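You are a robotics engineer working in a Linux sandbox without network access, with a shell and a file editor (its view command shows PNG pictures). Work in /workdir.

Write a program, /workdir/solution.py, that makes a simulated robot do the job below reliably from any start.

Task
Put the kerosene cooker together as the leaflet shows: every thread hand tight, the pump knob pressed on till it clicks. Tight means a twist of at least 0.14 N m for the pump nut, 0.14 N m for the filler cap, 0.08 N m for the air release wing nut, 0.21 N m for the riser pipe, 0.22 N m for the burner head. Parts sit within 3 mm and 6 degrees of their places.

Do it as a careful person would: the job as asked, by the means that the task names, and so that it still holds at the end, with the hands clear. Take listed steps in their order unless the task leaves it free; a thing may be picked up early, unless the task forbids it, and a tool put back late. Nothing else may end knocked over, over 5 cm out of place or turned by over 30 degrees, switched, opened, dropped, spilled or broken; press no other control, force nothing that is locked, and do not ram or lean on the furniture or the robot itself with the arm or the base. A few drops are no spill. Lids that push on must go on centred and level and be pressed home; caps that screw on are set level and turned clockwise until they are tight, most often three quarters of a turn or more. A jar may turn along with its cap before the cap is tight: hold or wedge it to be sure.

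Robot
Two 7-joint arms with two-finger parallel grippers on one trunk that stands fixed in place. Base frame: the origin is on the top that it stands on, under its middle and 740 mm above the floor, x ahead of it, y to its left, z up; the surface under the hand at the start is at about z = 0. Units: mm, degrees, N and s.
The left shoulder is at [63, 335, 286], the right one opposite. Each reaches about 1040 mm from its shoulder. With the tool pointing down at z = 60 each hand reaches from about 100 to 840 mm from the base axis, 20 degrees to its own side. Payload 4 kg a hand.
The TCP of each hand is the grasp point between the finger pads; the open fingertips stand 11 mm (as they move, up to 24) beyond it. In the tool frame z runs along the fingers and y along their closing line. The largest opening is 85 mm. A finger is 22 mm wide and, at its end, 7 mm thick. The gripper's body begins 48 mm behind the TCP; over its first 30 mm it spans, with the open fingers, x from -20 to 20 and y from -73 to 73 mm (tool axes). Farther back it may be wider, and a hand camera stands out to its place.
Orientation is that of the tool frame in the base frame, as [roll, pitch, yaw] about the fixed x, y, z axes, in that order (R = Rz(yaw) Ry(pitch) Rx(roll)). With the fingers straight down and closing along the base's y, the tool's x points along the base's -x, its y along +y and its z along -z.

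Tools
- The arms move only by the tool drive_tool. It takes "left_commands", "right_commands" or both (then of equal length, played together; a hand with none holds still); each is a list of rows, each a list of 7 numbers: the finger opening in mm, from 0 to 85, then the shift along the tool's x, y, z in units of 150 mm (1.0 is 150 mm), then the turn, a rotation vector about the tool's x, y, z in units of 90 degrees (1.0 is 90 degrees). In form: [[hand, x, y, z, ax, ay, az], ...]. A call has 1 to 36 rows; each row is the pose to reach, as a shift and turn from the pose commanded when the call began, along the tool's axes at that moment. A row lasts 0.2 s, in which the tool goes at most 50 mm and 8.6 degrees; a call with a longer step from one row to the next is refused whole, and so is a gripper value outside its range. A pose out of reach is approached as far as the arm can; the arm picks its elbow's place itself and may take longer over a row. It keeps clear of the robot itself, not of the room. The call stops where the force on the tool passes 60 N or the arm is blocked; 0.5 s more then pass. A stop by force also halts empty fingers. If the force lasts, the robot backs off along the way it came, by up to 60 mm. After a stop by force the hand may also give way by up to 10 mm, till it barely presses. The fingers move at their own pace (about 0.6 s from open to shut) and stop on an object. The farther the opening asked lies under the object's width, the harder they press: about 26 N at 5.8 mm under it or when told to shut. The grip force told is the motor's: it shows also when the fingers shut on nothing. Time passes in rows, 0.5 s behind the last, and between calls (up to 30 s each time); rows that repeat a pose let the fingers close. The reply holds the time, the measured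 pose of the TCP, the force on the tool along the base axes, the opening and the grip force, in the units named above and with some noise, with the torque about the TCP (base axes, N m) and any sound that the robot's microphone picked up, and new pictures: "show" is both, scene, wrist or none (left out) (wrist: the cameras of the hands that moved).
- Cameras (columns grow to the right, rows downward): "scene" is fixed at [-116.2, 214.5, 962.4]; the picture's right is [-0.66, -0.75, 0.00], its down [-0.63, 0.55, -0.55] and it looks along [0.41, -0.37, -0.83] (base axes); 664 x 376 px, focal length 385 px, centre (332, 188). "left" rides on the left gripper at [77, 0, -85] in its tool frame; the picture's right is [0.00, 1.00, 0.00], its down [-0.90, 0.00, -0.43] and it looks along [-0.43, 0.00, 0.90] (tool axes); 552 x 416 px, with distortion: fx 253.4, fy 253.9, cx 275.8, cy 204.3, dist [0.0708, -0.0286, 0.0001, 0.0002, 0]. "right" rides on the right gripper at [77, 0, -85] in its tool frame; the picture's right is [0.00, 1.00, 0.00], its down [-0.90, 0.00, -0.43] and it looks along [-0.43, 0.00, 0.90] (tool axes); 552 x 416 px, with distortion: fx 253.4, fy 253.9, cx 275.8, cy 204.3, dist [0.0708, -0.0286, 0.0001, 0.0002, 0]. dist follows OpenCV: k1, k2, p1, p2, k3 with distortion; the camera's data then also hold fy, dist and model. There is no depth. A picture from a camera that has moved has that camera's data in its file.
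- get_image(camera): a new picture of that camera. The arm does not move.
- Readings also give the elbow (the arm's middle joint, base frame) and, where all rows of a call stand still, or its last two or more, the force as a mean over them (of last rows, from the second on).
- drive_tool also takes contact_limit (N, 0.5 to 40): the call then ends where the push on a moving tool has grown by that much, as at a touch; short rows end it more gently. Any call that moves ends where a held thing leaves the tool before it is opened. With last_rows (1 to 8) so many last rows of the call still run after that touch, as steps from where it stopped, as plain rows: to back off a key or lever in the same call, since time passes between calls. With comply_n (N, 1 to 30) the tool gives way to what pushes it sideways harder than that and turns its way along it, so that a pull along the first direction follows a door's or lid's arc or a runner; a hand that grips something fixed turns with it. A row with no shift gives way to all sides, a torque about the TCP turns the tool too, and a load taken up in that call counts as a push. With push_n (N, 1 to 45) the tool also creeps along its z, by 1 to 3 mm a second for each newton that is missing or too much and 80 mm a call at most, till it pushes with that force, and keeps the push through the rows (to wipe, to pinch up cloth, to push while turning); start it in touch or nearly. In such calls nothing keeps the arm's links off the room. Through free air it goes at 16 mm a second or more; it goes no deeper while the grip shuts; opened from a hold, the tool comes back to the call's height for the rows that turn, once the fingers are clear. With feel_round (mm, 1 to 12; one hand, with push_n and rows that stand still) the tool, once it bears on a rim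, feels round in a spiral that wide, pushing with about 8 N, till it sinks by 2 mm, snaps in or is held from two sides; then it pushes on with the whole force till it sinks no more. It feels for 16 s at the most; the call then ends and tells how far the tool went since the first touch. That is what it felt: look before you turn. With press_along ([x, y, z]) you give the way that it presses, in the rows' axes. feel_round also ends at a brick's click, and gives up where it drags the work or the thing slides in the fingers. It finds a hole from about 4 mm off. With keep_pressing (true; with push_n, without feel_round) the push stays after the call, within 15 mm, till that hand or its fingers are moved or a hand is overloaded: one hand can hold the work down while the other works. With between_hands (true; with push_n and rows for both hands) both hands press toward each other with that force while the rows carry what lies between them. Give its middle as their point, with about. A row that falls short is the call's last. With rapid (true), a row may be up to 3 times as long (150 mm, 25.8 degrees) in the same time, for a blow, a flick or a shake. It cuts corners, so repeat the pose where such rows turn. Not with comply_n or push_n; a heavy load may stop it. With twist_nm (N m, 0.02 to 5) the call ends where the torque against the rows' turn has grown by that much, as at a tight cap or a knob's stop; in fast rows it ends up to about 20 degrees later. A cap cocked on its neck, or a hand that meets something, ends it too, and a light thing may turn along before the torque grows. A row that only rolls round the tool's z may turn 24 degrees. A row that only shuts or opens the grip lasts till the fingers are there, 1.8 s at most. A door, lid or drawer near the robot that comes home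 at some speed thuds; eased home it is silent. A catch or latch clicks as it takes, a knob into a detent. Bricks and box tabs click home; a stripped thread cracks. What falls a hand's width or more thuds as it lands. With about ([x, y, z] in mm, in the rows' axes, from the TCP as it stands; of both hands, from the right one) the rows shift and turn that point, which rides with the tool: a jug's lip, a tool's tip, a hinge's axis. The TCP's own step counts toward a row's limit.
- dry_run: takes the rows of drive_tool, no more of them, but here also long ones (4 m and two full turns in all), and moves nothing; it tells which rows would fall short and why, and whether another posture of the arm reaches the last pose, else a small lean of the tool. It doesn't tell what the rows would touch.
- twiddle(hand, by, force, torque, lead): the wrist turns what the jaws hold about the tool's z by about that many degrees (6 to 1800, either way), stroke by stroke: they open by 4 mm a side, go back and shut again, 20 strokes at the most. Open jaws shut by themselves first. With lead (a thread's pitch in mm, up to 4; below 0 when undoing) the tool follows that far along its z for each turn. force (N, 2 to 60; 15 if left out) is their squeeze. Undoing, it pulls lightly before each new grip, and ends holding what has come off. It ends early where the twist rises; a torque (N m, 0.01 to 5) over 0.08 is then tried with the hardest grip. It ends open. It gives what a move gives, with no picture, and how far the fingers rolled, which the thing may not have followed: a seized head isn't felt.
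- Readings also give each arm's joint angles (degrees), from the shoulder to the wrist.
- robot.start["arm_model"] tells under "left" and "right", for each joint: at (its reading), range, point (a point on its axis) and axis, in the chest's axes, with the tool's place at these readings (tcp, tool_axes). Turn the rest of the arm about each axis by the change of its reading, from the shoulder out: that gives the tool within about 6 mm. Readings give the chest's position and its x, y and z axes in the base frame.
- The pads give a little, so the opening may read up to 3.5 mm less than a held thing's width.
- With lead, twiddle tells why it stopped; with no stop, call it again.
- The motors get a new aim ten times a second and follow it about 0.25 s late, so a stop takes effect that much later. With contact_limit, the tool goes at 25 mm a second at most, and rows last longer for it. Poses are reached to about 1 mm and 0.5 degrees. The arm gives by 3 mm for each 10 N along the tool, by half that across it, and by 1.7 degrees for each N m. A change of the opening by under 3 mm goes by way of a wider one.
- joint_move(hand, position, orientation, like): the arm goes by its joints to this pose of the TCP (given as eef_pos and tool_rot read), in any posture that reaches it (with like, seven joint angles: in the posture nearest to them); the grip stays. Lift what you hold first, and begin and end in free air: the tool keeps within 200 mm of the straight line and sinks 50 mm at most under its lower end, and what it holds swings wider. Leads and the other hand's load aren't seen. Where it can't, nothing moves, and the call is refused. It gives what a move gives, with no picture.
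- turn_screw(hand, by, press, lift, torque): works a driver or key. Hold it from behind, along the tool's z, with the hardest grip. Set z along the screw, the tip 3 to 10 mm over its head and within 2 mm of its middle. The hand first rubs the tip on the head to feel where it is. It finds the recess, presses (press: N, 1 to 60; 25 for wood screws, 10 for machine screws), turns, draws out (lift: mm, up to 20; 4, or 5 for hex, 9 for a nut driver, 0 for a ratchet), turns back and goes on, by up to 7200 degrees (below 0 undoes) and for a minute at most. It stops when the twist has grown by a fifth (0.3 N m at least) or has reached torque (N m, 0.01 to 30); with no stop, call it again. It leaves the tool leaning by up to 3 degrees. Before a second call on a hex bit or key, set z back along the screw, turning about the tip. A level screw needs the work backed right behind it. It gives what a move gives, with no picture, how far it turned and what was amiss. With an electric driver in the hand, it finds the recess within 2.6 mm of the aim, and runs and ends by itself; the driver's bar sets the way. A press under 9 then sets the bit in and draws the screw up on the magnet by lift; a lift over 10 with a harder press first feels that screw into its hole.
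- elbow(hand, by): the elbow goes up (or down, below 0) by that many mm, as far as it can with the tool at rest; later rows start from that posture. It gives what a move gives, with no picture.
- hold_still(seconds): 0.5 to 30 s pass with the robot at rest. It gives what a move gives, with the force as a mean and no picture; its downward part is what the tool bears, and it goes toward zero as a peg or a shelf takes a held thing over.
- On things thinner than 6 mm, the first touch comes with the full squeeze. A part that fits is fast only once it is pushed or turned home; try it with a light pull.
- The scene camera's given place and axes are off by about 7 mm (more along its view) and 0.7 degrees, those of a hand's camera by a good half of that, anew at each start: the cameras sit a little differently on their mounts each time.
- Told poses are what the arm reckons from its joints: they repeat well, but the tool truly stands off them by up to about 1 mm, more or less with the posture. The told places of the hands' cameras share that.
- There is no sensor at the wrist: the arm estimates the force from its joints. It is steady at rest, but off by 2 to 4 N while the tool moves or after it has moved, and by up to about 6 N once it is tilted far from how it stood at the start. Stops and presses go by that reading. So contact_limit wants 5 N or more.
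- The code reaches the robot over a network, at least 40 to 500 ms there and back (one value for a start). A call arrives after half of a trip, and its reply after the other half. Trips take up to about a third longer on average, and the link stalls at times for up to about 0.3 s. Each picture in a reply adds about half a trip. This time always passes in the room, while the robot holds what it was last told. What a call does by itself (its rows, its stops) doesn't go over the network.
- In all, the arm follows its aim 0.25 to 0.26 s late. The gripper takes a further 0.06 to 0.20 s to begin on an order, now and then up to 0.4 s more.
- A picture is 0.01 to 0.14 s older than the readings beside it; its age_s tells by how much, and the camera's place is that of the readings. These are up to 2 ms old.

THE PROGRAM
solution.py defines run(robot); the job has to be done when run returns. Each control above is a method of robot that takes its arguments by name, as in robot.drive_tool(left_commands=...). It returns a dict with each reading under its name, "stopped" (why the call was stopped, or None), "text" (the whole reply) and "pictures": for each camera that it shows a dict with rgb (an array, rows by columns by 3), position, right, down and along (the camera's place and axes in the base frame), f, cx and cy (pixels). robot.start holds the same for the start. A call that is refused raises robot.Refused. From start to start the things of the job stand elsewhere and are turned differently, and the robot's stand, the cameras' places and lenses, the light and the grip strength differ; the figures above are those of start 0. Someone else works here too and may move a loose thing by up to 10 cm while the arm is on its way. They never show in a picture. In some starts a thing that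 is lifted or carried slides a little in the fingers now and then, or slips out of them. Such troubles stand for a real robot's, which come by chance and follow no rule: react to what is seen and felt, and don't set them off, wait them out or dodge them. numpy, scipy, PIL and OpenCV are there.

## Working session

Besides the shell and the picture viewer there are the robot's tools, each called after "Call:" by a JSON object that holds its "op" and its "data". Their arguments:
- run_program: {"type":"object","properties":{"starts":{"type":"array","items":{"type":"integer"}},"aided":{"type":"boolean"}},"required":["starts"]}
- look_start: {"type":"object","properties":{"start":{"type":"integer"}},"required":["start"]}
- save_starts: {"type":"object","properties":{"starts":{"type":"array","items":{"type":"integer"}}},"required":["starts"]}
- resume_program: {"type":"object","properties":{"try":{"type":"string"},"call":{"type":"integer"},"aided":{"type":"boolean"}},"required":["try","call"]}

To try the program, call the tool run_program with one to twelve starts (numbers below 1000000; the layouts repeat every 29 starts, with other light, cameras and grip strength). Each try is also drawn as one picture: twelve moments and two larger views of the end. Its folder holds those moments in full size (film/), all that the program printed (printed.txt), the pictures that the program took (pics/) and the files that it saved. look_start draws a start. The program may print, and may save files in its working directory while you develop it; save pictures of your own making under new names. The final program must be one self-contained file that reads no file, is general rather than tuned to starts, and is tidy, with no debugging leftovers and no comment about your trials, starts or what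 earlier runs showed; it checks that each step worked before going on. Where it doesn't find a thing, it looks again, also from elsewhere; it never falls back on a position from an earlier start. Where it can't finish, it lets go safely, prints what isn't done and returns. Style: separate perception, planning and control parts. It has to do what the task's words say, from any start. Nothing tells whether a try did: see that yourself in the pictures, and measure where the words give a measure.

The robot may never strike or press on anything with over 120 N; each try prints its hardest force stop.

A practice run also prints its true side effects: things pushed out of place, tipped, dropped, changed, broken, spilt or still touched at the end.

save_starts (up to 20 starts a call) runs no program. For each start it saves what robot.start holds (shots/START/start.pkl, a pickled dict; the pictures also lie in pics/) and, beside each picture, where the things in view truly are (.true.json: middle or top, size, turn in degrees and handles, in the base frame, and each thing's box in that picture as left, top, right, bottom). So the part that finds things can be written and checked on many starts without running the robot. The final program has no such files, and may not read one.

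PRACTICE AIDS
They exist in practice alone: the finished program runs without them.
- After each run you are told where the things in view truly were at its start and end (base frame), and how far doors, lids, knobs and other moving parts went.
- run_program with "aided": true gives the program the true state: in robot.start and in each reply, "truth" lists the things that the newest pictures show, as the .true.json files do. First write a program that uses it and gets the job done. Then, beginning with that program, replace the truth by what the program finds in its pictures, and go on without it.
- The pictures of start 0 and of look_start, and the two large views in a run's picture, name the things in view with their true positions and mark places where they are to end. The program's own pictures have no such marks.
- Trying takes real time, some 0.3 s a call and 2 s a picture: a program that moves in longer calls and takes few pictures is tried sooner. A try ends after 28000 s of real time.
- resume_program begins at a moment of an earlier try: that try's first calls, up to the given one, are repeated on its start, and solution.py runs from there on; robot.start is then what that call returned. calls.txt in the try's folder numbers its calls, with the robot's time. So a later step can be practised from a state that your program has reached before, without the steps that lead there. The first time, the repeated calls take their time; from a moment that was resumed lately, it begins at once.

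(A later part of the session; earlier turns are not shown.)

```bash
cd /workdir; cat src/m_bench.py
```

```text
# =============================================================================
# Control: getting about, and keeping track of where things are
# =============================================================================

class Bench:
    """Both arms in their room."""

    AHEAD = np.array([400.0, 0.0, 0.0])     # where the search for the work begins

    def __init__(self, robot):
        self.arms = [Arm(robot, side) for side in ("left", "right")]
        self.room = Room([arm.linkage.foot for arm in self.arms])
        self.cameras, self.tank, self.fitted, self.mirages = [], None, {}, []

    def arm_of(self, linkage):
        return next(arm for arm in self.arms if arm.linkage is linkage)

    def partner(self, arm):
        return next(other for other in self.arms if other is not arm)

    def route(self, arm, goal):
        return plan_route(self.room, arm.linkage, Posture(arm.joints, arm.aim), goal, arm.opening, arm.cargo, self.partner(arm).outline)

    def park(self, arm, busy):
        """Move an arm aside if that brings it clearly farther from some points."""
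        def crowding(joints):
            return np.sum(np.maximum(0, 1 - cdist(skeleton(arm.linkage, joints)[0][14:], busy).min(1) / 330) ** 2)

        outward, now = np.sign(arm.linkage.foot[1]), crowding(arm.joints)
        poses = [hand_down(arm.linkage.foot + out * bearing(outward * side) + CRUISE * Z, outward * side)
                 for out in (300, 420) for side in range(-45, 106, 15)]
        goals = [goal for goal in (posture(arm.linkage, pose) for pose in poses) if goal and self.is_free(arm, goal)
                 and crowding(goal.joints) < 0.7 * now - 0.1]
        for goal in sorted(goals, key=lambda goal: crowding(goal.joints) + abs(goal.joints[0] - arm.joints[0]) / 300)[:6]:
            route = self.route(arm, goal)
            if not route.blocked and route.trespass < 10:
                return arm.follow(route)

    def travel(self, arm, pose, daring=True):
        """Bring a tool to a pose, with the other arm out of the way; only a daring move may graze what no picture showed."""
        goal = posture(arm.linkage, pose)
        if goal is None:
            raise Setback(f"the {arm.side} arm can't reach the place")
        way = np.linspace(arm.joints, goal.joints, 5)
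        self.park(self.partner(arm), np.concatenate([skeleton(arm.linkage, joints)[0][14:] for joints in way]))
        route = self.route(arm, goal)
        if route.blocked or route.trespass > 10 and not daring:
            raise Setback(f"the {arm.side} arm has no free way")
        arm.follow(route)

    def is_free(self, arm, goal):
        """Whether a posture is known to be clear of everything but the other arm, which can make way."""
        column = beads([self.partner(arm).linkage.foot, self.partner(arm).linkage.foot + 600 * Z])
        return (self.room.trespass(carry(goal.pose, hand_points(85.0)) - 10 * Z) == 0 and self.room.clearance(goal.pose, 85.0) > 15
                and robot_gap(arm.linkage, goal.joints, 85.0, column) > 10)

    def look(self, arm):
        view = arm.look().mask_fingers()
        self.room.carve(view)
        self.room.refresh()
        return view

    def view_from(self, arm, pose):
        """A picture from a pose, or None if the hand can't get there safely."""
        goal = posture(arm.linkage, pose)
        if goal is None or not self.is_free(arm, goal):
            return None
        try:
            self.travel(arm, pose, daring=False)
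            if arm.opening < 85:
                arm.grip(85)
            return self.look(arm)
        except Setback:
            return None

    def explore(self, coverage, middle, radius, count, thorough=False):
        """Take up to so many pictures of the table around a point, each from where it adds most."""
        views = []
        for _ in range(count):
            for linkage, pose in coverage.ranked(middle, radius, thorough):
                view = self.view_from(self.arm_of(linkage), pose)
                if view:
                    coverage.add(view, linkage)
                    views.append(view)
                    break
            else:
                break
        return views

    def first_views(self, arm):
        """Look around on the spot, and learn from the pictures how the camera sits and how it sees the table."""
        roll, views = turn(Z, -60 * np.sign(arm.joints[6] * arm.linkage.signs[6])), []
        for opening in (85, 45, 12):
            arm.drive(straight_line(arm.aim, arm.aim @ roll, 1) if views else [], opening)
            views.append(arm.look())
        calibrate_on_pads(views)
        arm.lens.learn_table([view.mask_fingers() for view in views])
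        for view in views:
            self.room.carve(view)
        self.room.refresh()
        self.cameras.append((arm.linkage, views[0]))
        return views

    def tank_views(self, arm):
        """Look at the tank from all around, and correct the camera's mount by it."""
        out = (self.tank.middle - arm.linkage.foot) * [1, 1, 0]
        stand = arm.linkage.foot + unit(out) * np.clip(np.linalg.norm(out), 260, 640) + 175 * Z
        if flat_distance(stand, self.tank.middle) > 130:
            return []
        rolls = sorted((-120, 0, 120), key=lambda roll: roll * arm.joints[6] * arm.linkage.signs[6])
        views = list(filter(None, (self.view_from(arm, hand_down(stand, heading(out) + roll)) for roll in rolls)))
        if len(views) > 1:
            self.tank.pose = calibrate_on_tank(views, self.tank.pose, self.room.apart_from(self.tank))
        return views

    def survey(self):
        """Find the tank and everything that belongs to it."""
        views = [view for arm in self.arms for view in self.first_views(arm)]
        coverage = Coverage(self.room, self.cameras, views)
        for radius in (450, 600, 800):
            views += self.explore(coverage, self.AHEAD, radius, 5)
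            self.tank = find_large(views, Chart(views, self.AHEAD, radius + 150, 5.0), TANK, [])
            if self.tank and self.tank.quality > LIKELY:
                break
        else:
            raise Impasse("the tank is nowhere to be seen")
        self.room.add(self.tank)
        views += self.explore(coverage, self.tank.middle, 600, 12)
        self.list_large(views, (BOARD, RACK, PAN_SUPPORT), self.tank.middle, 750)
        for arm in self.arms:
            views += self.tank_views(arm)
        self.list_large(views, (BOARD, RACK, PAN_SUPPORT), self.tank.middle, 750)
        self.list_small(views, SMALL_PARTS, self.tank.middle, 630)

    def loose(self, *kinds):
        return [thing for thing in self.room.things if thing.kind in kinds and thing not in self.fitted]

    def list_large(self, views, kinds, middle, radius):
        """Find some large things anew around a point, and the rods with their holder."""
        chart = Chart(views, middle, radius, 5.0)
        for kind in kinds:
            stale = self.loose(kind) + [rod for rod in self.loose(LEG, PLUNGER) if kind is RACK and tilt_of(rod.pose) < 30]
            scenery = [thing for thing in self.room.things if thing not in stale]
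            found = find_large(views, chart, kind, scenery)
            if found and found.quality > DOUBTFUL:
                self.room.remove(*stale)
                self.room.add(found, *(find_rods(views, found, scenery + [found]) if kind is RACK else ()))

    def list_small(self, views, kinds, middle, radius):
        """Find some small parts anew around a point."""
        def is_open(spot):
            return open_ground(spot) and all(flat_distance(spot, mirage.middle) > 25 for mirage in self.mirages if mirage.kind in kinds)

        self.room.remove(*self.loose(*kinds))
        open_ground = self.room.open_ground()
        for thing in find_small(views, Chart(views, middle, radius), kinds, self.room.things, is_open):
            self.room.add(thing, *stand_under(thing, self.room.things))

    def likeliest_loose(self, kind):
        return max(self.loose(kind), key=lambda thing: thing.quality, default=None)

    def locate(self, kind):
        """The likeliest loose part of a kind; it is searched for if none is known."""
        thing = self.likeliest_loose(kind)
        if thing and kind in SMALL_PARTS and thing.quality < LIKELY:
            thing = self.scrutinise(thing)
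        return thing or self.search(kind)

    def search(self, kind, spot=None):
        """Look for a part around the spot where it was lost, if there is one, and then all over the table."""
        coverage, views = Coverage(self.room, self.cameras, []), []
        nearby = [] if spot is None else [(spot, 140, 2, SURE), (spot, 140, 2, LIKELY), (spot, 300, 5, LIKELY)]
        for middle, radius, count, least in nearby + [(self.tank.middle, 650, 14, DOUBTFUL)] + [(self.tank.middle, 650, 0, DOUBTFUL)] * 3:
            views += self.explore(coverage, middle, radius, count, thorough=True)
            found = self.recognise(views, kind, middle, radius) if views else None
            if found and least < found.quality < SURE and kind in SMALL_PARTS:
                found = self.scrutinise(found)
            if found and found.quality > least:
                return found
        raise Impasse(f"the {kind.name} is nowhere to be seen")

    def recognise(self, views, kind, spot, radius):
        """Bring what is known of a kind of part up to date from pictures around a spot; tell the likeliest."""
        if kind is PAN_SUPPORT:
            self.list_large(views, [kind], spot, radius + kind.radius)
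        elif kind in SMALL_PARTS:
            self.list_small(views, [kind], spot, radius)
        else:
            self.list_large(views, [RACK], spot, radius + RACK.radius)
            lying = find_lying_rod(views, Chart(views, spot, radius + kind.radius), kind, self.room.things)
            if lying and lying.quality > LIKELY:
                self.room.remove(*(rod for rod in self.loose(kind) if overlap(rod, lying) and tilt_of(rod.pose) > 30))
                self.room.add(lying)
                return lying
        return self.likeliest_loose(kind)

    def scrutinise(self, thing):
        """Take a near look at a doubtful part from wherever is safe; tell it if it proves real."""
        stands = ((arm, hand_down(thing.middle - back * bearing(side) + height * Z, side))
                  for height, back in ((130, 0), (210, -40)) for arm in sorted(self.arms, key=lambda arm: flat_distance(arm.linkage.foot, thing.middle))
                  for side in heading(thing.middle - arm.linkage.foot) + np.array([0, 80, -80, 160]))
        view = next(filter(None, (self.view_from(*stand) for stand in stands)), None)
        seen = view and find_again([view], thing, self.room.apart_from(thing))
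        self.room.remove(thing)
        if seen and seen.quality > LIKELY:
            self.room.add(seen)
            return seen
        self.mirages.append(thing)
        return None

    def confirm(self, thing, views):
        """The part as near pictures show it."""
        seen = find_again(views, thing, self.room.apart_from(thing))
        self.room.remove(thing)
        if not seen or seen.quality < LIKELY - 0.1 * (thing.quality > SURE and np.linalg.norm(seen.middle - thing.middle) < 4):
            raise Setback("it isn't where it was seen", thing.middle)
        self.room.add(seen)
        return seen

    def count_as_fitted(self, thing):
        self.fitted[thing] = inverse(self.tank.pose) @ thing.pose
        self.room.remove(thing)
        self.room.add(thing)

    def sight_cooker(self, view, in_front):
        """Bring the pose of the tank and of all that is on it up to date."""
        found = find_cooker(view, self.tank.pose, [(thing.kind, place) for thing, place in self.fitted.items()], in_front)
        if found.quality < DOUBTFUL:
            raise Setback("the cooker can't be made out")
        self.tank.pose = found.pose
        for thing, place in self.fitted.items():
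            thing.pose = found.pose @ place
        self.room.refresh()
```

```bash
cd /workdir; cat src/n_job.py
```

```text
# =============================================================================
# Control: putting the cooker together
# =============================================================================

SQUEEZE = 8.0           # how far under a part's width the fingers are told to shut
FIRM_TWIST = 0.3        # N m: more than any thread needs, and less than turns the tank along
ATTEMPTS = 10


class Job:
    def __init__(self, robot):
        self.bench = Bench(robot)
        self.planner = Planner(self.bench.room, [arm.linkage for arm in self.bench.arms])
        self.last_used = None

    def carry_out(self, step):
        """Fetch the part for a step and mount it; after a setback, find it again and start over."""
        lost, staged = None, False
        for _ in range(ATTEMPTS):
            try:
                self.put_back()
                thing, lost = self.bench.locate(step.kind) if lost is None else self.recover(step, lost), None
                if not step.needs_force and self.is_seated(thing, step):
                    return self.bench.count_as_fitted(thing)
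                arm, plan = self.take(thing, step, staged)
                if plan.spot is None:
                    return self.mount(arm, step)
                self.set_down(arm, plan.spot)
                staged = True
            except Setback as setback:
                print(f"{step.kind.name}: {setback}")
                lost, staged = lost if setback.spot is None else setback.spot, False
        raise Impasse(f"the {step.kind.name} could not be mounted")

    def recover(self, step, spot):
        """Find a part that was lost at a spot; if that was over its seat, it may have dropped onto it."""
        arm = self.bench.arm_of(self.last_used)
        if max(flat_distance(point, self.seat_of(step)[:3, 3]) for point in (spot, arm.aim[:3, 3])) < 75:
            self.back_off(arm, step.kind.holds[0].width + SEAT_GAP)
            seen = self.look_at_seat(arm, step)
            if seen.quality > LIKELY:
                self.bench.room.add(seen)
                return seen
        return self.bench.search(step.kind, spot)

    def plan(self, thing, step, staged):
        """How to take a part; one that was set down for a better grip shouldn't be set down the same way again."""
        for most_tilt in [tilt_of(thing.pose) - 45] * staged + [tilt_of(thing.pose) + 10]:
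            plan = self.planner.choose(thing, step, self.bench.tank.pose, most_tilt, self.last_used)
            if plan:
                return plan
        self.bench.room.remove(thing)
        raise Setback("there is no way to take it", thing.middle)

    def take(self, thing, step, staged):
        """Close in on a part, looking at it on the way, and lift it; tell the arm and its plan."""
        for _ in range(4):
            plan = self.plan(thing, step, staged)
            arm, part, views = self.bench.arm_of(plan.linkage), plan.part, []
            self.last_used = plan.linkage
            arm.grip(plan.grip.hold.width + PICK_GAP)
            self.bench.travel(arm, self.planner.stand_off(arm.linkage, part @ plan.grip.pose).pose)
            while len(views) < 2 and pose_gap(part, plan.part, thing.kind.radius) < 6:
                if views:
                    arm.glide(part @ plan.grip.pose @ shift(z=-45))
                views.append(self.bench.look(arm))
                thing = self.bench.confirm(thing, views)
                part = turned_like(thing.kind, thing.pose, plan.part)
            if pose_gap(part, plan.part, thing.kind.radius) < 6:
                self.lift(arm, thing, part, plan.grip)
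                return arm, plan
        raise Setback("the pictures of it don't agree")

    def lift(self, arm, thing, part, grip):
        tool, opening = part @ grip.pose, arm.opening
        arrived = not arm.probe(tool, 10, pace=5) or pose_gap(arm.pose, tool, 0) < 2
        if arrived:
            arm.grip(grip.hold.width - SQUEEZE)
        if not arrived or not arm.holds(grip.hold) or arm.width > grip.hold.width + 2.5:
            arm.grip(opening)
            arm.glide(tool @ shift(z=-60))
            raise Setback("the fingers didn't close on it" if arrived else "the hand met something on the way to it")
        held = inverse(arm.pose) @ part
        arm.load = Load(thing.kind, grip, shift(*(held - inverse(grip.pose))[:3, 3] * [1, 0, 1]) @ inverse(grip.pose), part)
        self.bench.room.remove(thing)
        arm.glide((raised(arm.linkage, tool, self.planner.lift_needed(thing.kind, part)) or self.planner.stand_off(arm.linkage, tool)).pose, 20)

    def check_hold(self, arm):
        """Look at the part in a hand, which may have slid; tell the view."""
        view = arm.look().mask_fingers()
        seen = find_in_hand(view, arm.load.kind, arm.load.held, self.bench.room.things)
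        if seen.quality > DOUBTFUL:
            arm.load.held = seen.pose
        return view

    def back_off(self, arm, opening):
        """Let go, and draw the hand back."""
        arm.load = None
        if arm.opening < opening:
            arm.grip(opening)
        if posture(arm.linkage, arm.aim @ shift(z=-45)):
            arm.glide(arm.aim @ shift(z=-45), 15)

    def set_down(self, arm, spot):
        load = arm.load
        self.bench.travel(arm, shift(z=45) @ spot @ inverse(load.held))
        self.check_hold(arm)
        arm.glide(shift(z=38 if load.kind in (LEG, PLUNGER) else 8) @ spot @ inverse(load.held))
        arm.probe(shift(z=-3) @ spot @ inverse(load.held), 6)
        self.bench.room.add(Thing(load.kind, spot))
        self.back_off(arm, load.grip.hold.width + SEAT_GAP)

    def put_back(self):
        """Return whatever a failed attempt has left in a hand."""
        for arm in self.bench.arms:
            if arm.load:
                self.set_down(arm, arm.load.origin)

    def mount(self, arm, step):
        opening = arm.load.grip.hold.width + SEAT_GAP
        spin, sweep = self.insert(arm, step)
        screwing = step.thread and Screwing(arm, step, spin, sweep)
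        if screwing:
            screwing.tighten()
        elif step.needs_force:
            self.click_home(arm)
        self.back_off(arm, opening)
        arm.lift_elbow()
        seen = self.verify(arm, step)
        if screwing and seen.quality > LIKELY and not self.is_seated(seen, step):
            screwing.undo()
        if not screwing and (seen.quality < MISSING or seen.quality > LIKELY and not self.is_seated(seen, step)):
            raise Setback("it doesn't sit in its place", seen.middle)
        self.bench.count_as_fitted(seen if seen.quality > LIKELY else Thing(step.kind, self.seat_of(step) @ turn(Z, spin)))

    def align(self, arm, step):
        """Bring the held part to just above what it goes onto; tell its turn there and the sweep of a stroke."""
        load, tank = arm.load, self.bench.tank

        def tool(height):
            return tank.pose @ shift(*step.at, step.entry + height) @ turn(Z, spin) @ inverse(load.held)

        for _ in range(4):
            slid = pose_gap(inverse(load.held), load.grip.pose, 30) > 3
            cost, spin, sweep = self.planner.seating(arm.linkage, Grip(load.grip.hold, inverse(load.held), 1) if slid else load.grip, step, tank.pose)
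            if cost == math.inf:
                raise Setback("this grip can't seat it")
            self.bench.travel(arm, tool(HOVER))
            for height, lower, allowed in ((HOVER, 7, 6), (7, 2.5, 2.5)):
                view = self.check_hold(arm)
                self.bench.sight_cooker(view, [(load.kind.solids, view.tool @ load.held)])
                if pose_gap(arm.aim, tool(height), 20) > allowed:
                    break
                arm.glide(tool(lower), 8)
            else:
                return spin, sweep
        raise Setback("it can't be lined up")

    def insert(self, arm, step):
        """Lower the held part until it rests on its seat or thread; tell its turn and the sweep of a stroke."""
        for attempt in range(4):
            spin, sweep = self.align(arm, step)
            start = arm.aim

            def depth():
                return (arm.pose @ arm.load.held - self.bench.tank.pose)[2, 3] - step.seat

            touched = arm.probe(shift(z=-depth() - 4) @ arm.aim, 6)
            if touched and depth() > step.give and attempt > 0:
                arm.feel_round()
                touched = arm.probe(shift(z=-depth() - 4) @ arm.aim, 6)
            if touched and depth() <= step.give:
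                return spin, sweep
            arm.glide(shift(z=start[2, 3] - arm.aim[2, 3] + 10) @ arm.aim, 8)
        raise Setback("it doesn't go on")

    def click_home(self, arm):
        for force in (18, 30):
            arm.probe(shift(z=-16) @ arm.aim, force)
            if any("snap" in sound for sound in arm.sounds[-4:]):
                return
        arm.glide(shift(z=30) @ arm.aim, 8)
        raise Setback("it doesn't click")

    def seat_of(self, step):
        return self.bench.tank.pose @ step.place

    def is_seated(self, thing, step):
        return np.linalg.norm((thing.pose - self.seat_of(step))[:3, 3]) < 2.5 and tilt_of(thing.pose) < 5

    def look_at_seat(self, arm, step):
        view = arm.look().mask_fingers()
        self.bench.sight_cooker(view, [(step.kind.solids, self.seat_of(step))])
        return find_on_cooker(view, step.kind, self.seat_of(step), self.bench.room.things)

    def verify(self, arm, step):
        """The part as it sits on the cooker; if the picture leaves doubt, look again from farther up."""
        seen = self.look_at_seat(arm, step)
        if seen.quality < DOUBTFUL or not self.is_seated(seen, step):
            higher = raised(arm.linkage, arm.aim, 45)
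            if higher:
                arm.glide(higher.pose)
                seen = max(seen, self.look_at_seat(arm, step), key=lambda thing: thing.quality)
        return seen

    def stand_clear(self):
        """Put down what a hand still holds, and take both hands away from the work."""
        for arm in self.bench.arms:
            try:
                if arm.load:
                    self.set_down(arm, arm.load.origin)
                if self.bench.tank:
                    self.bench.park(arm, beads([self.bench.tank.middle, self.bench.tank.middle + 500 * Z]))
            except Setback as setback:
                print(f"while standing clear: {setback}")


class Screwing:
    """Turns a part that rests on its thread, stroke by stroke."""

    def __init__(self, arm, step, spin, sweep):
        self.arm, self.step, self.load, self.hold = arm, step, arm.load, arm.load.grip.hold
        self.first, self.last, self.angle, self.turned = spin, spin - sweep, spin, 0.0
        self.frame = shift(*(arm.aim @ arm.load.held)[:3, 3]) @ turn(Z, heading((arm.aim @ arm.load.held)[:3, 0]) - spin)
        self.grip = inverse(arm.load.held)
        self.needed = 360 * step.thread.travel / step.thread.pitch

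    def sunk(self, turned):
        return shift(z=-np.clip(turned, 0, self.needed) * self.step.thread.pitch / 360) @ self.frame

    def stroke(self, end, limit=FIRM_TWIST):
        """Turn the part until an angle or a twist is reached, and let go of it; tell whether it resisted."""
        arm, turned = self.arm, self.turned + self.angle - end
        poses = arc(shift(z=-0.5) @ self.sunk(turned), self.grip, self.angle, end, gently=turned > self.needed - 120)
        stopped = arm.drive(poses + poses[-1:], twist_nm=limit)
        if stopped:
            middle = (self.angle + end) / 2
            end = middle + heading((inverse(self.frame @ turn(Z, middle)) @ arm.aim @ inverse(self.grip))[:3, 0])
        self.turned, self.angle, twist = self.turned + self.angle - end, end, arm.twist
        arm.load = None
        arm.grip(turning_width(self.step.kind, self.hold) + SEAT_GAP)
        return stopped or twist - arm.twist > FIRM_TWIST

    def take_hold(self, start):
        """Turn the open hand back to an angle, or as far as a flat part allows, and close it again."""
        arm, period = self.arm, self.step.kind.period
        if not self.hold.is_round:
            start = self.angle + period * int((start - self.angle) / period + 0.03 * np.sign(start - self.angle))
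        self.grip, self.frame[2, 3] = self.load.grip.pose, self.step.seat + self.step.thread.travel
        poses = arc(self.sunk(self.turned), self.grip, self.angle, start)
        stopped = arm.drive(straight_line(arm.aim, poses[0], 10) + poses[1:], self.hold.width - SQUEEZE)
        self.angle, self.load.held = start, inverse(self.grip)
        if stopped or not arm.holds(self.hold):
            raise Setback("the fingers lost it between two strokes", self.frame[:3, 3])
        arm.load = self.load

    def tighten(self):
        """Go on until two strokes in a row meet resistance, or the pads have long been slipping on the seated part."""
        resisted = False
        while self.turned < self.needed + 720:
            slipping = self.hold.is_round and self.turned > self.needed + 90
            end = max(self.last, self.angle - 40) if resisted else self.last
            before, resisted = resisted, self.stroke(end, self.step.thread.tight + 0.05 if slipping else FIRM_TWIST)
            if before and resisted:
                return None if self.turned > 0.6 * self.needed else self.undo()
            self.take_hold(self.first)
        if self.comes_off():
            raise Setback("the thread didn't catch")

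    def comes_off(self):
        """Pull lightly at the part; if it stays, let go of it."""
        arm, start = self.arm, self.arm.aim
        if not arm.probe(shift(z=self.step.entry + 10 - (start @ self.load.held)[2, 3]) @ start, 7):
            return True
        arm.load = None
        arm.drive([start], self.hold.width + SEAT_GAP)
        return False

    def undo(self):
        """Unscrew a part that has jammed, and lift it off."""
        self.turned = min(self.turned, self.needed)
        for _ in range(2 + int((self.turned + 100) / (self.first - self.last))):
            self.take_hold(self.last)
            self.stroke(self.first, 2 * FIRM_TWIST)
        self.take_hold(self.angle)
        if self.comes_off():
            raise Setback("it jammed on the thread")
        raise Impasse(f"the {self.step.kind.name} neither goes home nor comes off")


def run(robot):
    job, steps = Job(robot), list(STEPS)
    try:
        job.bench.survey()
        while steps:
            job.carry_out(steps[0])
            print(f"{steps.pop(0).kind.name}: done")
    except (Setback, Impasse) as trouble:
        print(f"Stopped: {trouble}. Not done: {', '.join(step.kind.name for step in steps)}.")
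    job.stand_clear()
```

```bash
cd /workdir; cat trace.py rp.py h5.py
```

```text
# ---- dev tracing (not part of the final program) ----
import pickle as _pk, time as _time, traceback as _tb, io as _io, os as _os, resource as _res
_G = globals(); _LOG = open('log.txt', 'w'); _S = dict(t=0.0, calls=0, truth=None, kind=None, views=0); _REC = open('rec.pkl', 'wb')
np.set_printoptions(precision=1, suppress=True, linewidth=220)
def _log(*a): print('%6.1f #%d' % (_S['t'], _S['calls']), *a, file=_LOG, flush=True)
class _P(_pk.Pickler):
    def persistent_id(s, o):
        if isinstance(o, Kind): return ('kind', o.name)
        if isinstance(o, type) and _G.get(o.__name__) is o and o.__module__ == __name__: return ('class', o.__name__)
        if isinstance(o, View) and hasattr(o, 'no'): return ('view', o.no, o.lens.mount.tolist(), None if o.lens.table is None else o.lens.table.tolist())
        if o is _S.get('robot'): return ('robot',)
def _rec(*o): _P(_REC).dump(o); _REC.flush()
def _th(t): return 'None' if t is None else f'{t.kind.name[-9:]} q{t.quality:.2f} n{t.edges} {t.middle} t{tilt_of(t.pose):.1f}'
def _true(name=None):
    return [(t['centre'], t['tilt']) + ((t['yaw'],) if 'tank' in t['name'] else ()) for t in _S['truth'] or [] if t['name'] == (name or _S['kind'])] if _S['truth'] else ''
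def _wrap(owner, name, after=None, before=None):
    f = owner[name] if isinstance(owner, dict) else getattr(owner, name)
    def g(*a, **k):
        if before: before(*a, **k)
        t0 = _time.process_time(); r = f(*a, **k); _S['cpu'] = _time.process_time() - t0
        if after: after(r, *a, **k)
        return r
    owner.__setitem__(name, g) if isinstance(owner, dict) else setattr(owner, name, g)
def _noted(r, arm, reply):
    _S['t'] = reply['time_s']
    if reply.get('truth'): _S['truth'] = reply['truth']
    if reply.get('heard'): _log('HEARD', reply['heard'])
    if reply.get('stopped') and 'as much as was asked' not in reply['stopped'] and 'torque grew' not in reply['stopped']: _log('STOPPED', arm.side, reply['stopped'][:140], arm.pose[:3, 3], reply[arm.side + '_ft_force'])
    if arm.fell_short and _S.get('control') != 'elbow': _log('SHORT', [v for k, v in reply.items() if 'out of reach' in k], arm.joints)
    arm.force = reply[arm.side + '_ft_force']; _S['tw'] = _S.get('tw', [0])[-3:] + [arm.twist]
_wrap(Arm, 'note', _noted)
class _Abort(BaseException): pass
def _count(arm, control, **k):
    if _S['t'] > _CFG.get('time', 2200) or _os.path.exists('/workdir/STOP') or _S.get('setbacks', 0) > _CFG.get('setbacks', 12): raise _Abort()
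    _S['calls'] += 1; _S['control'] = control
_wrap(Arm, 'call', before=_count)
def _looked(v, arm):
    v.no = _S['views']; _S['views'] += 1; p = arm.reply['pictures'][arm.side]
    _rec('view', v.no, arm.side, {**p, 'rgb': cv2.imencode('.png', np.asarray(p['rgb']))[1].tobytes()}, v.tool, v.width, arm.reply.get('truth'), _S['t'])
_wrap(Arm, 'look', _looked)
_init = Setback.__init__
def _sb(s, m, spot=None): _init(s, m, spot); _S['setbacks'] = _S.get('setbacks', 0) + (not any(f.name == 'view_from' for f in _tb.extract_stack())); _log('SETBACK', m, spot, '<'.join(f.name for f in _tb.extract_stack()[-2::-1] if f.name != 'g').split('<carry_out')[0][:50])
Setback.__init__ = _sb
_wrap(Arm, 'follow', lambda r, arm, route: _log('  went', arm.side, arm.aim[:3, 3], len(route.postures), 'tres', route.trespass, arm.joints.round()))
_wrap(Arm, 'probe', lambda r, arm, pose, force, **k: _log('  probe', force, r, 'left %.1f' % pose_gap(arm.pose, pose, 0), 'part', (arm.pose @ arm.load.held)[:3, 3] if arm.load else '', arm.force))
_wrap(Arm, 'feel_round', lambda r, arm: _log('  felt', arm.pose[:3, 3], arm.reply['text'][-200:].replace('\n', ' ') if 0 else {k: v for k, v in arm.reply.items() if not k.startswith(('left_', 'right_', 'chest', 'text', 'pictures', 'truth', 'time'))}))
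def _recorded(name, show):
    def after(r, *a, **k): _log(' ', name, 'v%d' % (_S['views'] - 1), show(r, *a), '%.1fs' % _S['cpu'])
    _wrap(_G, name, after, lambda *a, **k: _rec('call', name, a, k))
_recorded('find_again', lambda r, views, thing, *a: f'{_th(r)} moved {r.middle - thing.middle if r else 0} {_true()}')
_recorded('find_in_hand', lambda r, view, kind, held, *a: f'q{r.quality:.2f} n{r.edges} d{(r.pose - held)[:3, 3]} r{rotation_vector(r.pose @ inverse(held))} at {carry(view.tool @ r.pose, kind.middle)} {_true()}')
_recorded('find_cooker', lambda r, view, tank, *a: f'q{r.quality:.2f} n{r.edges} d{(r.pose - tank)[:3, 3]} at {r.pose[:3, 3]} {heading(r.pose[:3, 0]):.1f} {_true("cooker tank")}')
_recorded('find_on_cooker', lambda r, view, kind, seat, *a: f'{_th(r)} d{(r.pose - seat)[:3, 3]} {_true()}')
_wrap(_G, 'find_large', lambda r, *a: _log('  large', _th(r), '%.1fs' % _S['cpu']))
_wrap(_G, 'find_lying_rod', lambda r, *a: _log('  lying', _th(r), '%.1fs' % _S['cpu']))
_wrap(_G, 'find_rods', lambda r, *a: _log('  rods', [_th(t) for t in r]))
_wrap(_G, 'find_small', lambda r, *a: _log('  small %.1fs' % _S['cpu'], *('\n      ' + _th(t) for t in r)))
_wrap(Planner, 'choose', lambda p, pl, *a: _log('  plan', p and ('LR'[pl.linkages.index(p.linkage)], round(p.cost, 1), 'lean %.0f' % tilt_of(p.grip.pose @ turn(X, 180)), None if p.spot is None else (p.spot[:3, 3], round(tilt_of(p.spot)))), '%.1fs' % _S['cpu']))
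_wrap(Job, 'lift', lambda r, job, arm, *a: _log('  lifted', arm.width, arm.squeeze, arm.load.held[:3, 3]))
_wrap(Screwing, 'stroke', lambda r, s, *a: _log('  stroke %.0f/%.0f' % (s.turned, s.needed), 'RESISTED' if r else '', 'twist %.2f' % (_S['tw'][-2] - _S['tw'][-1]), s.arm.pose[:3, 3], s.arm.joints[[2, 6]]))
_wrap(Bench, 'search', before=lambda b, kind, spot=None: _log('SEARCH', kind.name, spot))
def _step(job, step):
    _S['kind'] = step.kind.name; _log('==', step.kind.name, 'cpu %.0f' % _time.process_time(), 'mem %d' % (_res.getrusage(_res.RUSAGE_SELF).ru_maxrss // 1024), _time.strftime('%H:%M:%S'))
    b = _io.BytesIO(); keep = [(a.reply, a.sounds) for a in job.bench.arms]
    for a in job.bench.arms: a.reply = None
    _P(b).dump(job); _rec('state', STEPS.index(step), _S['calls'], b.getvalue())
    for a, (r, s) in zip(job.bench.arms, keep): a.reply = r
_wrap(Job, 'carry_out', before=_step)
import json as _js
_ALL = _js.load(open('/workdir/devcfg.json')); _CFG = {**_ALL.get('all', {}), **_ALL.get(_os.getcwd().split('start')[-1], {})}
ATTEMPTS = _CFG.get('attempts', ATTEMPTS)
def _yaw(arm):
    arm.drive([arm.aim], show='wrist'); return [(t['name'][-5:], t['yaw'], t['foot_top_z']) for t in _S['truth'] or [] if t['name'] in (_S['kind'], 'cooker tank', 'riser pipe')]
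def _measure(r, s):
    if not _CFG.get('measure') or not s.hold.is_round or abs(s.grip[2, 2]) < 0.999: return
    arm = s.arm; s.take_hold(s.first); arm.load = None; arm.grip(s.hold.width + 7); _log('  MEASURE', _yaw(arm), heading(arm.pose[:3, 0]))
    for tq in (s.step.thread.tight, s.step.thread.tight + 0.1):
        rep = arm.call('twiddle', hand=arm.side, by=20, torque=tq, lead=1.5); arm.aim, arm.opening = arm.pose, arm.width
        _log('  MEASURE', tq, rep['stopped'], rep.get('fingers rolled'), rep.get('strokes'), 'hd %.0f' % heading(arm.pose[:3, 0]), arm.width, _yaw(arm))
_wrap(Screwing, 'tighten', _measure)
class _U(_pk.Unpickler):
    def persistent_load(s, p):
        return {'kind': lambda: next(k for k in _G.values() if isinstance(k, Kind) and k.name == p[1]), 'class': lambda: _G[p[1]], 'robot': lambda: _S['robot'], 'view': lambda: _view(*p[1:])}[p[0]]()
    def find_class(s, m, n): return _G[n] if n in _G and isinstance(_G[n], type) and _G[n].__module__ == __name__ else super().find_class(m, n)
def _view(no, mount, table):
    _, _, side, p, tool, width, *_ = _S['old'][no]; lens = Lens(np.array(mount)); lens.table = None if table is None else np.float32(table)
    v = View({**p, 'rgb': cv2.imdecode(np.frombuffer(p['rgb'], np.uint8), 1)}, lens, tool, width).mask_fingers(); v.no = no; return v
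def _resumed(robot, folder, index):
    f = open(f'/workdir/runs/{folder}/rec.pkl', 'rb'); _S['old'] = {}
    while True:
        r = _U(f).load()
        if r[0] == 'view': _S['old'][r[1]] = r; _rec(*r); _S['views'] = r[1] + 1
        if r[0] == 'state' and r[1] == index: break
    job = _U(_io.BytesIO(r[3])).load(); _S['calls'] = r[2]; del _S['old']
    for a in job.bench.arms: a.note(robot.start)
    return job
def _dev(robot):
    if 'resume' in _CFG: job = _resumed(robot, _CFG['resume'], _CFG['steps'][0])
    else: job = Job(robot); job.bench.survey()
    for k in _CFG['steps']:
        try: job.carry_out(STEPS[k]); _log('DONE', STEPS[k].kind.name)
        except Impasse as e: _log('IMPASSE', e)
    job.stand_clear()
_run = run
def run(robot):
    _S['robot'] = robot; _log('pid', _os.getpid(), _os.getcwd(), _time.strftime('%H:%M:%S'))
    try: (_dev if 'steps' in _CFG else _run)(robot)
    except _Abort: _log('ABORT'); print('watchdog')
    except BaseException: _log(_tb.format_exc()); raise
    finally: _log('END cpu %.0f' % _time.process_time(), _time.strftime('%H:%M:%S'))
# replay loader for runs/*/rec.pkl
exec(open('pre.py').read())
class _U(pickle.Unpickler):
    def persistent_load(s,p):
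        return {'kind':lambda:next(k for k in globals().values() if isinstance(k,Kind) and k.name==p[1]),'class':lambda:globals()[p[1]],'robot':lambda:None,'view':lambda:s.rec.view(*p[1:])}[p[0]]()
    def find_class(s,m,n): return globals()[n] if n in globals() and isinstance(globals()[n],type) and globals()[n].__module__==__name__ else super().find_class(m,n)
class Rec:
    """.calls: list of (name, last view no, offset); .get(i) -> args"""
    def __init__(s,run):
        s.f=open(f'runs/{run}/rec.pkl','rb'); s.raw={}; s.calls=[]; s.states={}; s.lazy=True; last=-1
        while True:
            at=s.f.tell()
            try: r=s._load(s.f)
            except (EOFError,pickle.UnpicklingError): break
            if r[0]=='view': s.raw[r[1]]=r; last=r[1]
            elif r[0]=='call': s.calls.append((r[1],last,at))
            elif r[0]=='state': s.states[r[1]]=r
        s.lazy=False
    def _load(s,f): u=_U(f); u.rec=s; return u.load()
    def view(s,no,mount=None,table=None):
        if s.lazy: s.__dict__.setdefault('lens',{})[no]=(mount,table); return None
        _,_,side,p,tool,width,truth,t=s.raw[no]
        if mount is None: mount,table=s.lens[max([k for k in s.lens if s.raw[k][2]==side],key=lambda k:-abs(k-no))]
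        lens=Lens(np.array(mount)); lens.table=None if table is None else np.float32(table)
        v=View({**p,'rgb':cv2.imdecode(np.frombuffer(p['rgb'],np.uint8),1)},lens,tool,width).mask_fingers(); v.no=no; v.truth=truth; v.side=side; v.t=t; return v
    def args(s,name,no):
        at=next(a for n,l,a in s.calls if n==name and l==no); s.f.seek(at); return s._load(s.f)[2]
    def nos(s,name): return [l for n,l,a in s.calls if n==name]
    def job(s,k):
        import io; return s._load(io.BytesIO(s.states[k][3]))
def true_near(v,kind,p):
    c=[t for t in v.truth or [] if t['name']==kind.name]
    return min(c,key=lambda t:np.linalg.norm(np.array(t['centre'])-p),default=None)
def grid(ims,n):
    h=max(i.shape[0] for i in ims); w=max(i.shape[1] for i in ims); ims=[np.pad(i,((0,h-i.shape[0]),(0,w-i.shape[1]),(0,0))) for i in ims]
    ims+=[np.zeros_like(ims[0])]*(-len(ims)%n); return np.vstack([np.hstack(ims[k:k+n]) for k in range(0,len(ims),n)])
exec(open('rp.py').read())
def accounts(view, kind, held, scenery):
    front = blockers(view, kind, view.tool @ held, scenery)
    def appraised(trials, slack):
        pose = trials[np.argmax(edge_match(view, kind.solids, view.tool @ held, view.tool @ trials, (), 3)[0])]
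        fit = fit_edges(lambda v: [(view, kind.solids, view.tool @ nudge(v) @ pose, front)], np.zeros(6), [*slack, 0.01],sigmas=(2,1.2,.8,.8),swell=0.3)
        return Thing(kind, nudge(fit.values[:6]) @ pose, fit.support, fit.count)
    down = unit(-view.tool[2, :3] * [1, 0, 1])
    lean = 0.3 if kind.radius > 38 else 0.02
    A=appraised(held[None],[0.3,0.3,0.3,lean/2,lean/2])
    B=appraised(shifted(held,np.outer(np.arange(-12,16,0.5),down)),[0.2,0.3,0.8,lean/2,lean/2])
    step=min(2.5,100/kind.radius*1.0)
    C=appraised(np.array([shift(x, 0, z) @ turn(Y, angle) @ held for x, z, angle in lattice(span(6, 1), np.arange(-8, 17), span(8*step, step))]),[1,0.3,1,lean/2,1])
    return A,B,C
for run in sys.argv[1:]:
  R=Rec(run); print(run); last=None
  for no in R.nos('find_in_hand'):
    view,kind,held,sc=R.args('find_in_hand',no)
    if abs(held[1,3])<1e-6: nominal=held
    t0=time.time(); acc=accounts(view,kind,nominal,sc)
    t=true_near(view,kind,carry(view.tool@held,kind.middle))
    m=carry(nominal,kind.middle); f=lambda v:'(%4.1f %4.1f)'%(v[0],v[2])
    print(' ',no,kind.name[-8:],'true',f(carry(inverse(view.tool),t['centre'])-m) if t else '     -     ',t and t['tilt'],' | '.join('q%.2f '%a.quality+f(a.middle-m)+' r%4.1f'%rotation_vector(a.pose@inverse(nominal))[1] for a in acc),'n%d'%acc[0].edges)
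```

```bash
cd /workdir; cat pre.py; ls runs | tail -12; (python h5.py 018_start14 018_start9 018_start0 > tmp/h5a.txt 2>&1 &) ; python h5.py 018_start4 018_start18 018_start3 > tmp/h5b.txt 2>&1; sleep 5; cat tmp/h5a.txt | cut -c1-150
```

```text
for _f in ['a_head','b_shapes','c_hand','c_kinds','d_view','e_calib','e_find','f_kin','g_room','i_route','j_survey','k_grasp','l_arm','m_bench','n_job']: exec(open(f'src/{_f}.py').read())
exec(open('dev.py').read())
np.set_printoptions(precision=2,suppress=True,linewidth=170)
def load(run):
    S=pickle.load(open(f'runs/{run}/shots.pkl','rb')); lenses={}; out=[]
    for s in S:
        p=dict(s['picture'])
        if p['rgb'].ndim<3: p['rgb']=cv2.imdecode(p['rgb'],1)
        lens=lenses.setdefault(s['side'],Lens(s['mount']))
        v=View(p,lens,s['tool'],s['width']).mask_fingers(); v.tag=s['tag']; v.side=s['side']; v.truth=s['truth']; out.append(v)
    for h,l in lenses.items(): l.learn_table([v for v in out if v.side==h and v.tag=='first'] or [v for v in out if v.side==h])
    return out
def show_map(a,shape=Room.SHAPE,top=320):
    im=cv2.applyColorMap(np.clip(a.reshape(shape)/top*255,0,255).astype(np.uint8),cv2.COLORMAP_TURBO)
    return cv2.resize(im[::-1,::-1],None,fx=2,fy=2,interpolation=cv2.INTER_NEAREST)

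KINDS={k.name:k for k in globals().copy().values() if isinstance(k,Kind)}; KINDS['cooker tank']=TANK
def truths(vs):
    T={}
    for v in vs:
        for t in v.truth or []:
            if t['name'] in KINDS: T[(t['name'],tuple(t['centre']))]=t
    return list(T.values())
def verdict(th,T):
    if th is None: return 'NONE'
    c=[t for t in T if KINDS[t['name']] is th.kind]
    if not c: return f'{th.kind.name[:9]} q{th.quality:.2f} ?'
    t=min(c,key=lambda t:flat_distance(t['centre'],th.middle)); d=np.linalg.norm(th.middle-t['centre']); dt=tilt_of(th.pose)-t['tilt']
    dy=wrapped(heading(th.pose[:3,0])-t['yaw']+(90 if th.kind is BOARD else 0),th.kind.period) if th.kind.period else 0
    return f"{th.kind.name[-9:]} q{th.quality:.2f} d{d:.0f}"+(f' TILT{tilt_of(th.pose):.0f}/{t["tilt"]}' if t['tilt'] or abs(dt)>3 else '')+(f' yaw{dy:.0f}' if abs(dy)>1.5 else '')
def load_cal(r):
    al=load(r); sc,m=pickle.load(open(f'runs/{r}/large.pkl','rb'))
    for v in al: v.lens.mount=m[v.side]
    return al,[Thing(KINDS[n],p) for n,p in sc]
016_start24
016_start3
016_start4
016_start9
017_start14
017_start9
018_start0
018_start14
018_start18
018_start3
018_start4
018_start9
018_start14
  25  plunger true (-0.6 -0.1) 1 q0.62 ( 0.0 -0.0) r 0.0 | q0.79 (-0.1 -6.2) r-0.0 | q0.75 (-2.0 -0.2) r-2.6 n89
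  26  plunger true (-0.5 -0.3) 2 q0.69 (-0.0 -0.0) r-0.0 | q0.70 ( 0.0 -0.5) r 0.0 | q0.67 (-1.5  4.0) r 3.1 n88
  50 ump knob true (-0.2  0.3) 0 q0.68 (-0.2 -0.1) r-0.0 | q0.70 ( 0.0 -0.6) r-0.0 | q0.72 (-1.0  0.7) r-0.7 n111
  51 ump knob true (-0.5 -0.3) 0 q0.70 (-0.2 -0.2) r-0.0 | q0.71 ( 0.0 -0.5) r-0.0 | q0.71 (-1.0  0.7) r-0.5 n111
  55 ller cap true (-0.8  0.4) 0 q0.72 ( 0.1  0.1) r-0.0 | q0.72 (-0.0  0.2) r-0.0 | q0.72 (-0.1  0.4) r-0.3 n150
  56 ller cap true (-0.7  0.1) 0 q0.68 ( 0.1  0.1) r 0.0 | q0.69 ( 0.0  0.3) r 0.0 | q0.69 ( 0.0  0.3) r 0.0 n150
  60 e washer true (-0.2 -0.5) 0 q0.68 ( 0.0  0.0) r 0.0 | q0.69 (-0.0  0.2) r-0.0 | q0.60 (-5.4  8.4) r-12.5 n94
  61 e washer true (-0.3  0.1) 0 q0.67 ( 0.1  0.1) r 0.0 | q0.64 (-0.0  0.5) r-0.0 | q0.63 (-4.7  7.4) r-12.5 n95
  65 ser pipe true ( 0.1  0.6) 0 q0.71 ( 0.1  0.0) r 0.0 | q0.71 ( 0.3 -0.3) r 0.0 | q0.76 ( 1.0 -1.0) r 0.2 n91
  68 ser pipe true (-0.0 -0.2) 0 q0.63 (-0.1 -0.1) r 0.0 | q0.64 ( 0.0 -0.2) r 0.0 | q0.65 (-0.8  0.7) r 0.4 n198
  69 ser pipe true (-0.3 -0.4) 0 q0.65 (-0.1 -0.1) r 0.0 | q0.65 (-0.0 -0.2) r 0.0 | q0.66 (-0.2  0.1) r 0.2 n198
018_start9
  26 e washer true (-0.1  0.2) 2 q0.61 ( 0.0  0.0) r 0.0 | q0.60 (-0.1  0.3) r-0.0 | q0.54 (-7.7 11.8) r-20.0 n95
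  27 e washer true ( 0.4 -0.2) 2 q0.61 ( 0.1  0.1) r 0.0 | q0.60 (-0.0  0.4) r-0.0 | q0.57 (-3.4  5.5) r-12.5 n95
  31 ser pipe true (-0.3  1.1) 0 q0.72 ( 0.4  0.4) r-0.0 | q0.72 (-0.0  1.1) r 0.0 | q0.73 (-0.1  1.2) r 0.2 n206
  32 ser pipe true (-0.2  1.0) 0 q0.73 ( 0.4  0.4) r-0.0 | q0.72 (-0.0  1.1) r 0.0 | q0.74 (-0.1  1.2) r 0.3 n207
  36 ing dish true ( 0.6 -0.7) 1 q0.52 (-0.1 -0.2) r-0.0 | q0.52 ( 0.0 -0.4) r-0.0 | q0.53 (-0.1 -0.2) r-0.1 n330
  37 ing dish true ( 0.5 -0.6) 1 q0.49 (-0.1 -0.1) r-0.0 | q0.49 ( 0.0 -0.3) r-0.0 | q0.49 (-0.0 -0.3) r-0.1 n331
  43 ner head true      -      None q0.50 (-0.1  0.0) r-0.0 | q0.47 ( 0.3  0.2) r-0.0 | q0.55 (-1.1  1.5) r-1.8 n343
  46 ner head true      -      None q0.56 ( 0.1  0.0) r 0.0 | q0.55 ( 0.0  0.1) r-0.0 | q0.56 (-0.9  2.4) r 0.5 n309
  47 ner head true      -      None q0.54 ( 0.1  0.0) r 0.0 | q0.54 ( 0.1  0.2) r-0.0 | q0.55 (-0.9  2.3) r 0.6 n309
  54 rner cap true ( 0.6  2.8) 1 q0.25 ( 0.1  0.1) r 0.0 | q0.66 ( 0.0  3.3) r 0.0 | q0.66 (-1.9  5.7) r 5.0 n61
  55 rner cap true ( 0.3  2.8) 4 q0.25 ( 0.1  0.1) r 0.0 | q0.76 ( 0.2  2.8) r 0.0 | q0.70 (-0.8  4.0) r 2.7 n61
  56 rner cap true ( 0.1  3.0) 4 q0.31 ( 0.1  0.1) r 0.0 | q0.76 ( 0.2  2.8) r 0.0 | q0.76 ( 0.0  3.1) r 0.0 n61
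018_start0
  27 e washer true (-0.6 -0.6) 1 q0.50 (-0.1 -0.1) r-0.0 | q0.57 (-0.0 -0.8) r 0.0 | q0.47 (-8.9 11.3) r-19.9 n104
  28 e washer true (-0.1 -0.2) 1 q0.53 (-0.1 -0.1) r-0.0 | q0.60 (-0.0 -0.8) r-0.0 | q0.59 (-5.5  6.7) r-12.4 n104
  33 ser pipe true ( 0.8 -1.7) 93 q0.69 ( 0.0  0.0) r 0.0 | q0.68 ( 0.0  0.1) r 0.0 | q0.69 ( 0.1 -0.1) r 0.6 n234
  36 ser pipe true ( 0.8 -1.8) 1 q0.53 (-0.4 -0.3) r-0.0 | q0.51 (-1.3  0.5) r 0.0 | q0.56 ( 0.1 -1.4) r 0.6 n176
  39 ser pipe true (-0.3  0.1) 0 q0.66 (-0.0 -0.1) r 0.0 | q0.65 ( 0.0 -0.1) r 0.0 | q0.66 (-0.1 -0.0) r 0.4 n215
  40 ser pipe true (-0.0  0.6) 0 q0.68 (-0.1 -0.1) r 0.0 | q0.68 (-0.0 -0.1) r 0.0 | q0.68 (-0.2  0.1) r 0.3 n214
  63 ner head true      -      None q0.61 (-0.1 -0.1) r 0.0 | q0.61 (-0.0 -0.3) r 0.0 | q0.59 (-0.4  0.3) r 0.3 n298
  64 ner head true      -      None q0.60 (-0.1 -0.2) r 0.0 | q0.60 (-0.0 -0.3) r 0.0 | q0.58 (-0.6  0.5) r 0.2 n298
  68 rner cap true ( 1.2 -0.4) 0 q0.69 (-0.0 -0.0) r 0.0 | q0.69 ( 0.0 -0.1) r 0.0 | q0.69 ( 0.1 -0.2) r 0.2 n68
  69 rner cap true ( 1.0  0.3) 0 q0.73 (-0.0 -0.0) r 0.0 | q0.73 ( 0.0 -0.1) r 0.0 | q0.74 ( 0.1 -0.2) r 0.2 n68
  73 rner cap true ( 1.0  0.1) 0 q0.76 ( 0.0  0.0) r 0.0 | q0.76 ( 0.0  0.1) r 0.0 | q0.76 ( 0.0  0.0) r 0.0 n112
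  74 rner cap true ( 0.8  0.2) 2 q0.72 ( 0.0  0.0) r 0.0 | q0.72 ( 0.0  0.0) r 0.0 | q0.72 ( 0.1 -0.0) r 0.1 n113
  75 rner cap true ( 0.7 -0.3) 4 q0.66 ( 0.3  0.2) r 0.0 | q0.66 ( 0.1  0.7) r 0.0 | q0.78 (-0.2 -0.2) r 5.8 n112
  76 rner cap true ( 0.3  0.1) 4 q0.61 ( 0.3  0.2) r 0.0 | q0.61 ( 0.1  0.7) r 0.0 | q0.72 (-0.2 -0.2) r 5.8 n112
  77 rner cap true ( 0.3 -1.6) 0 q0.58 (-0.6 -0.5) r-0.0 | q0.63 (-0.0 -1.6) r 0.0 | q0.79 (-0.1 -1.8) r 2.1 n112
  78 rner cap true ( 0.8 -1.7) 2 q0.54 (-0.5 -0.5) r-0.0 | q0.56 (-0.1 -1.6) r 0.0 | q0.75 (-0.1 -1.8) r 2.1 n111
```

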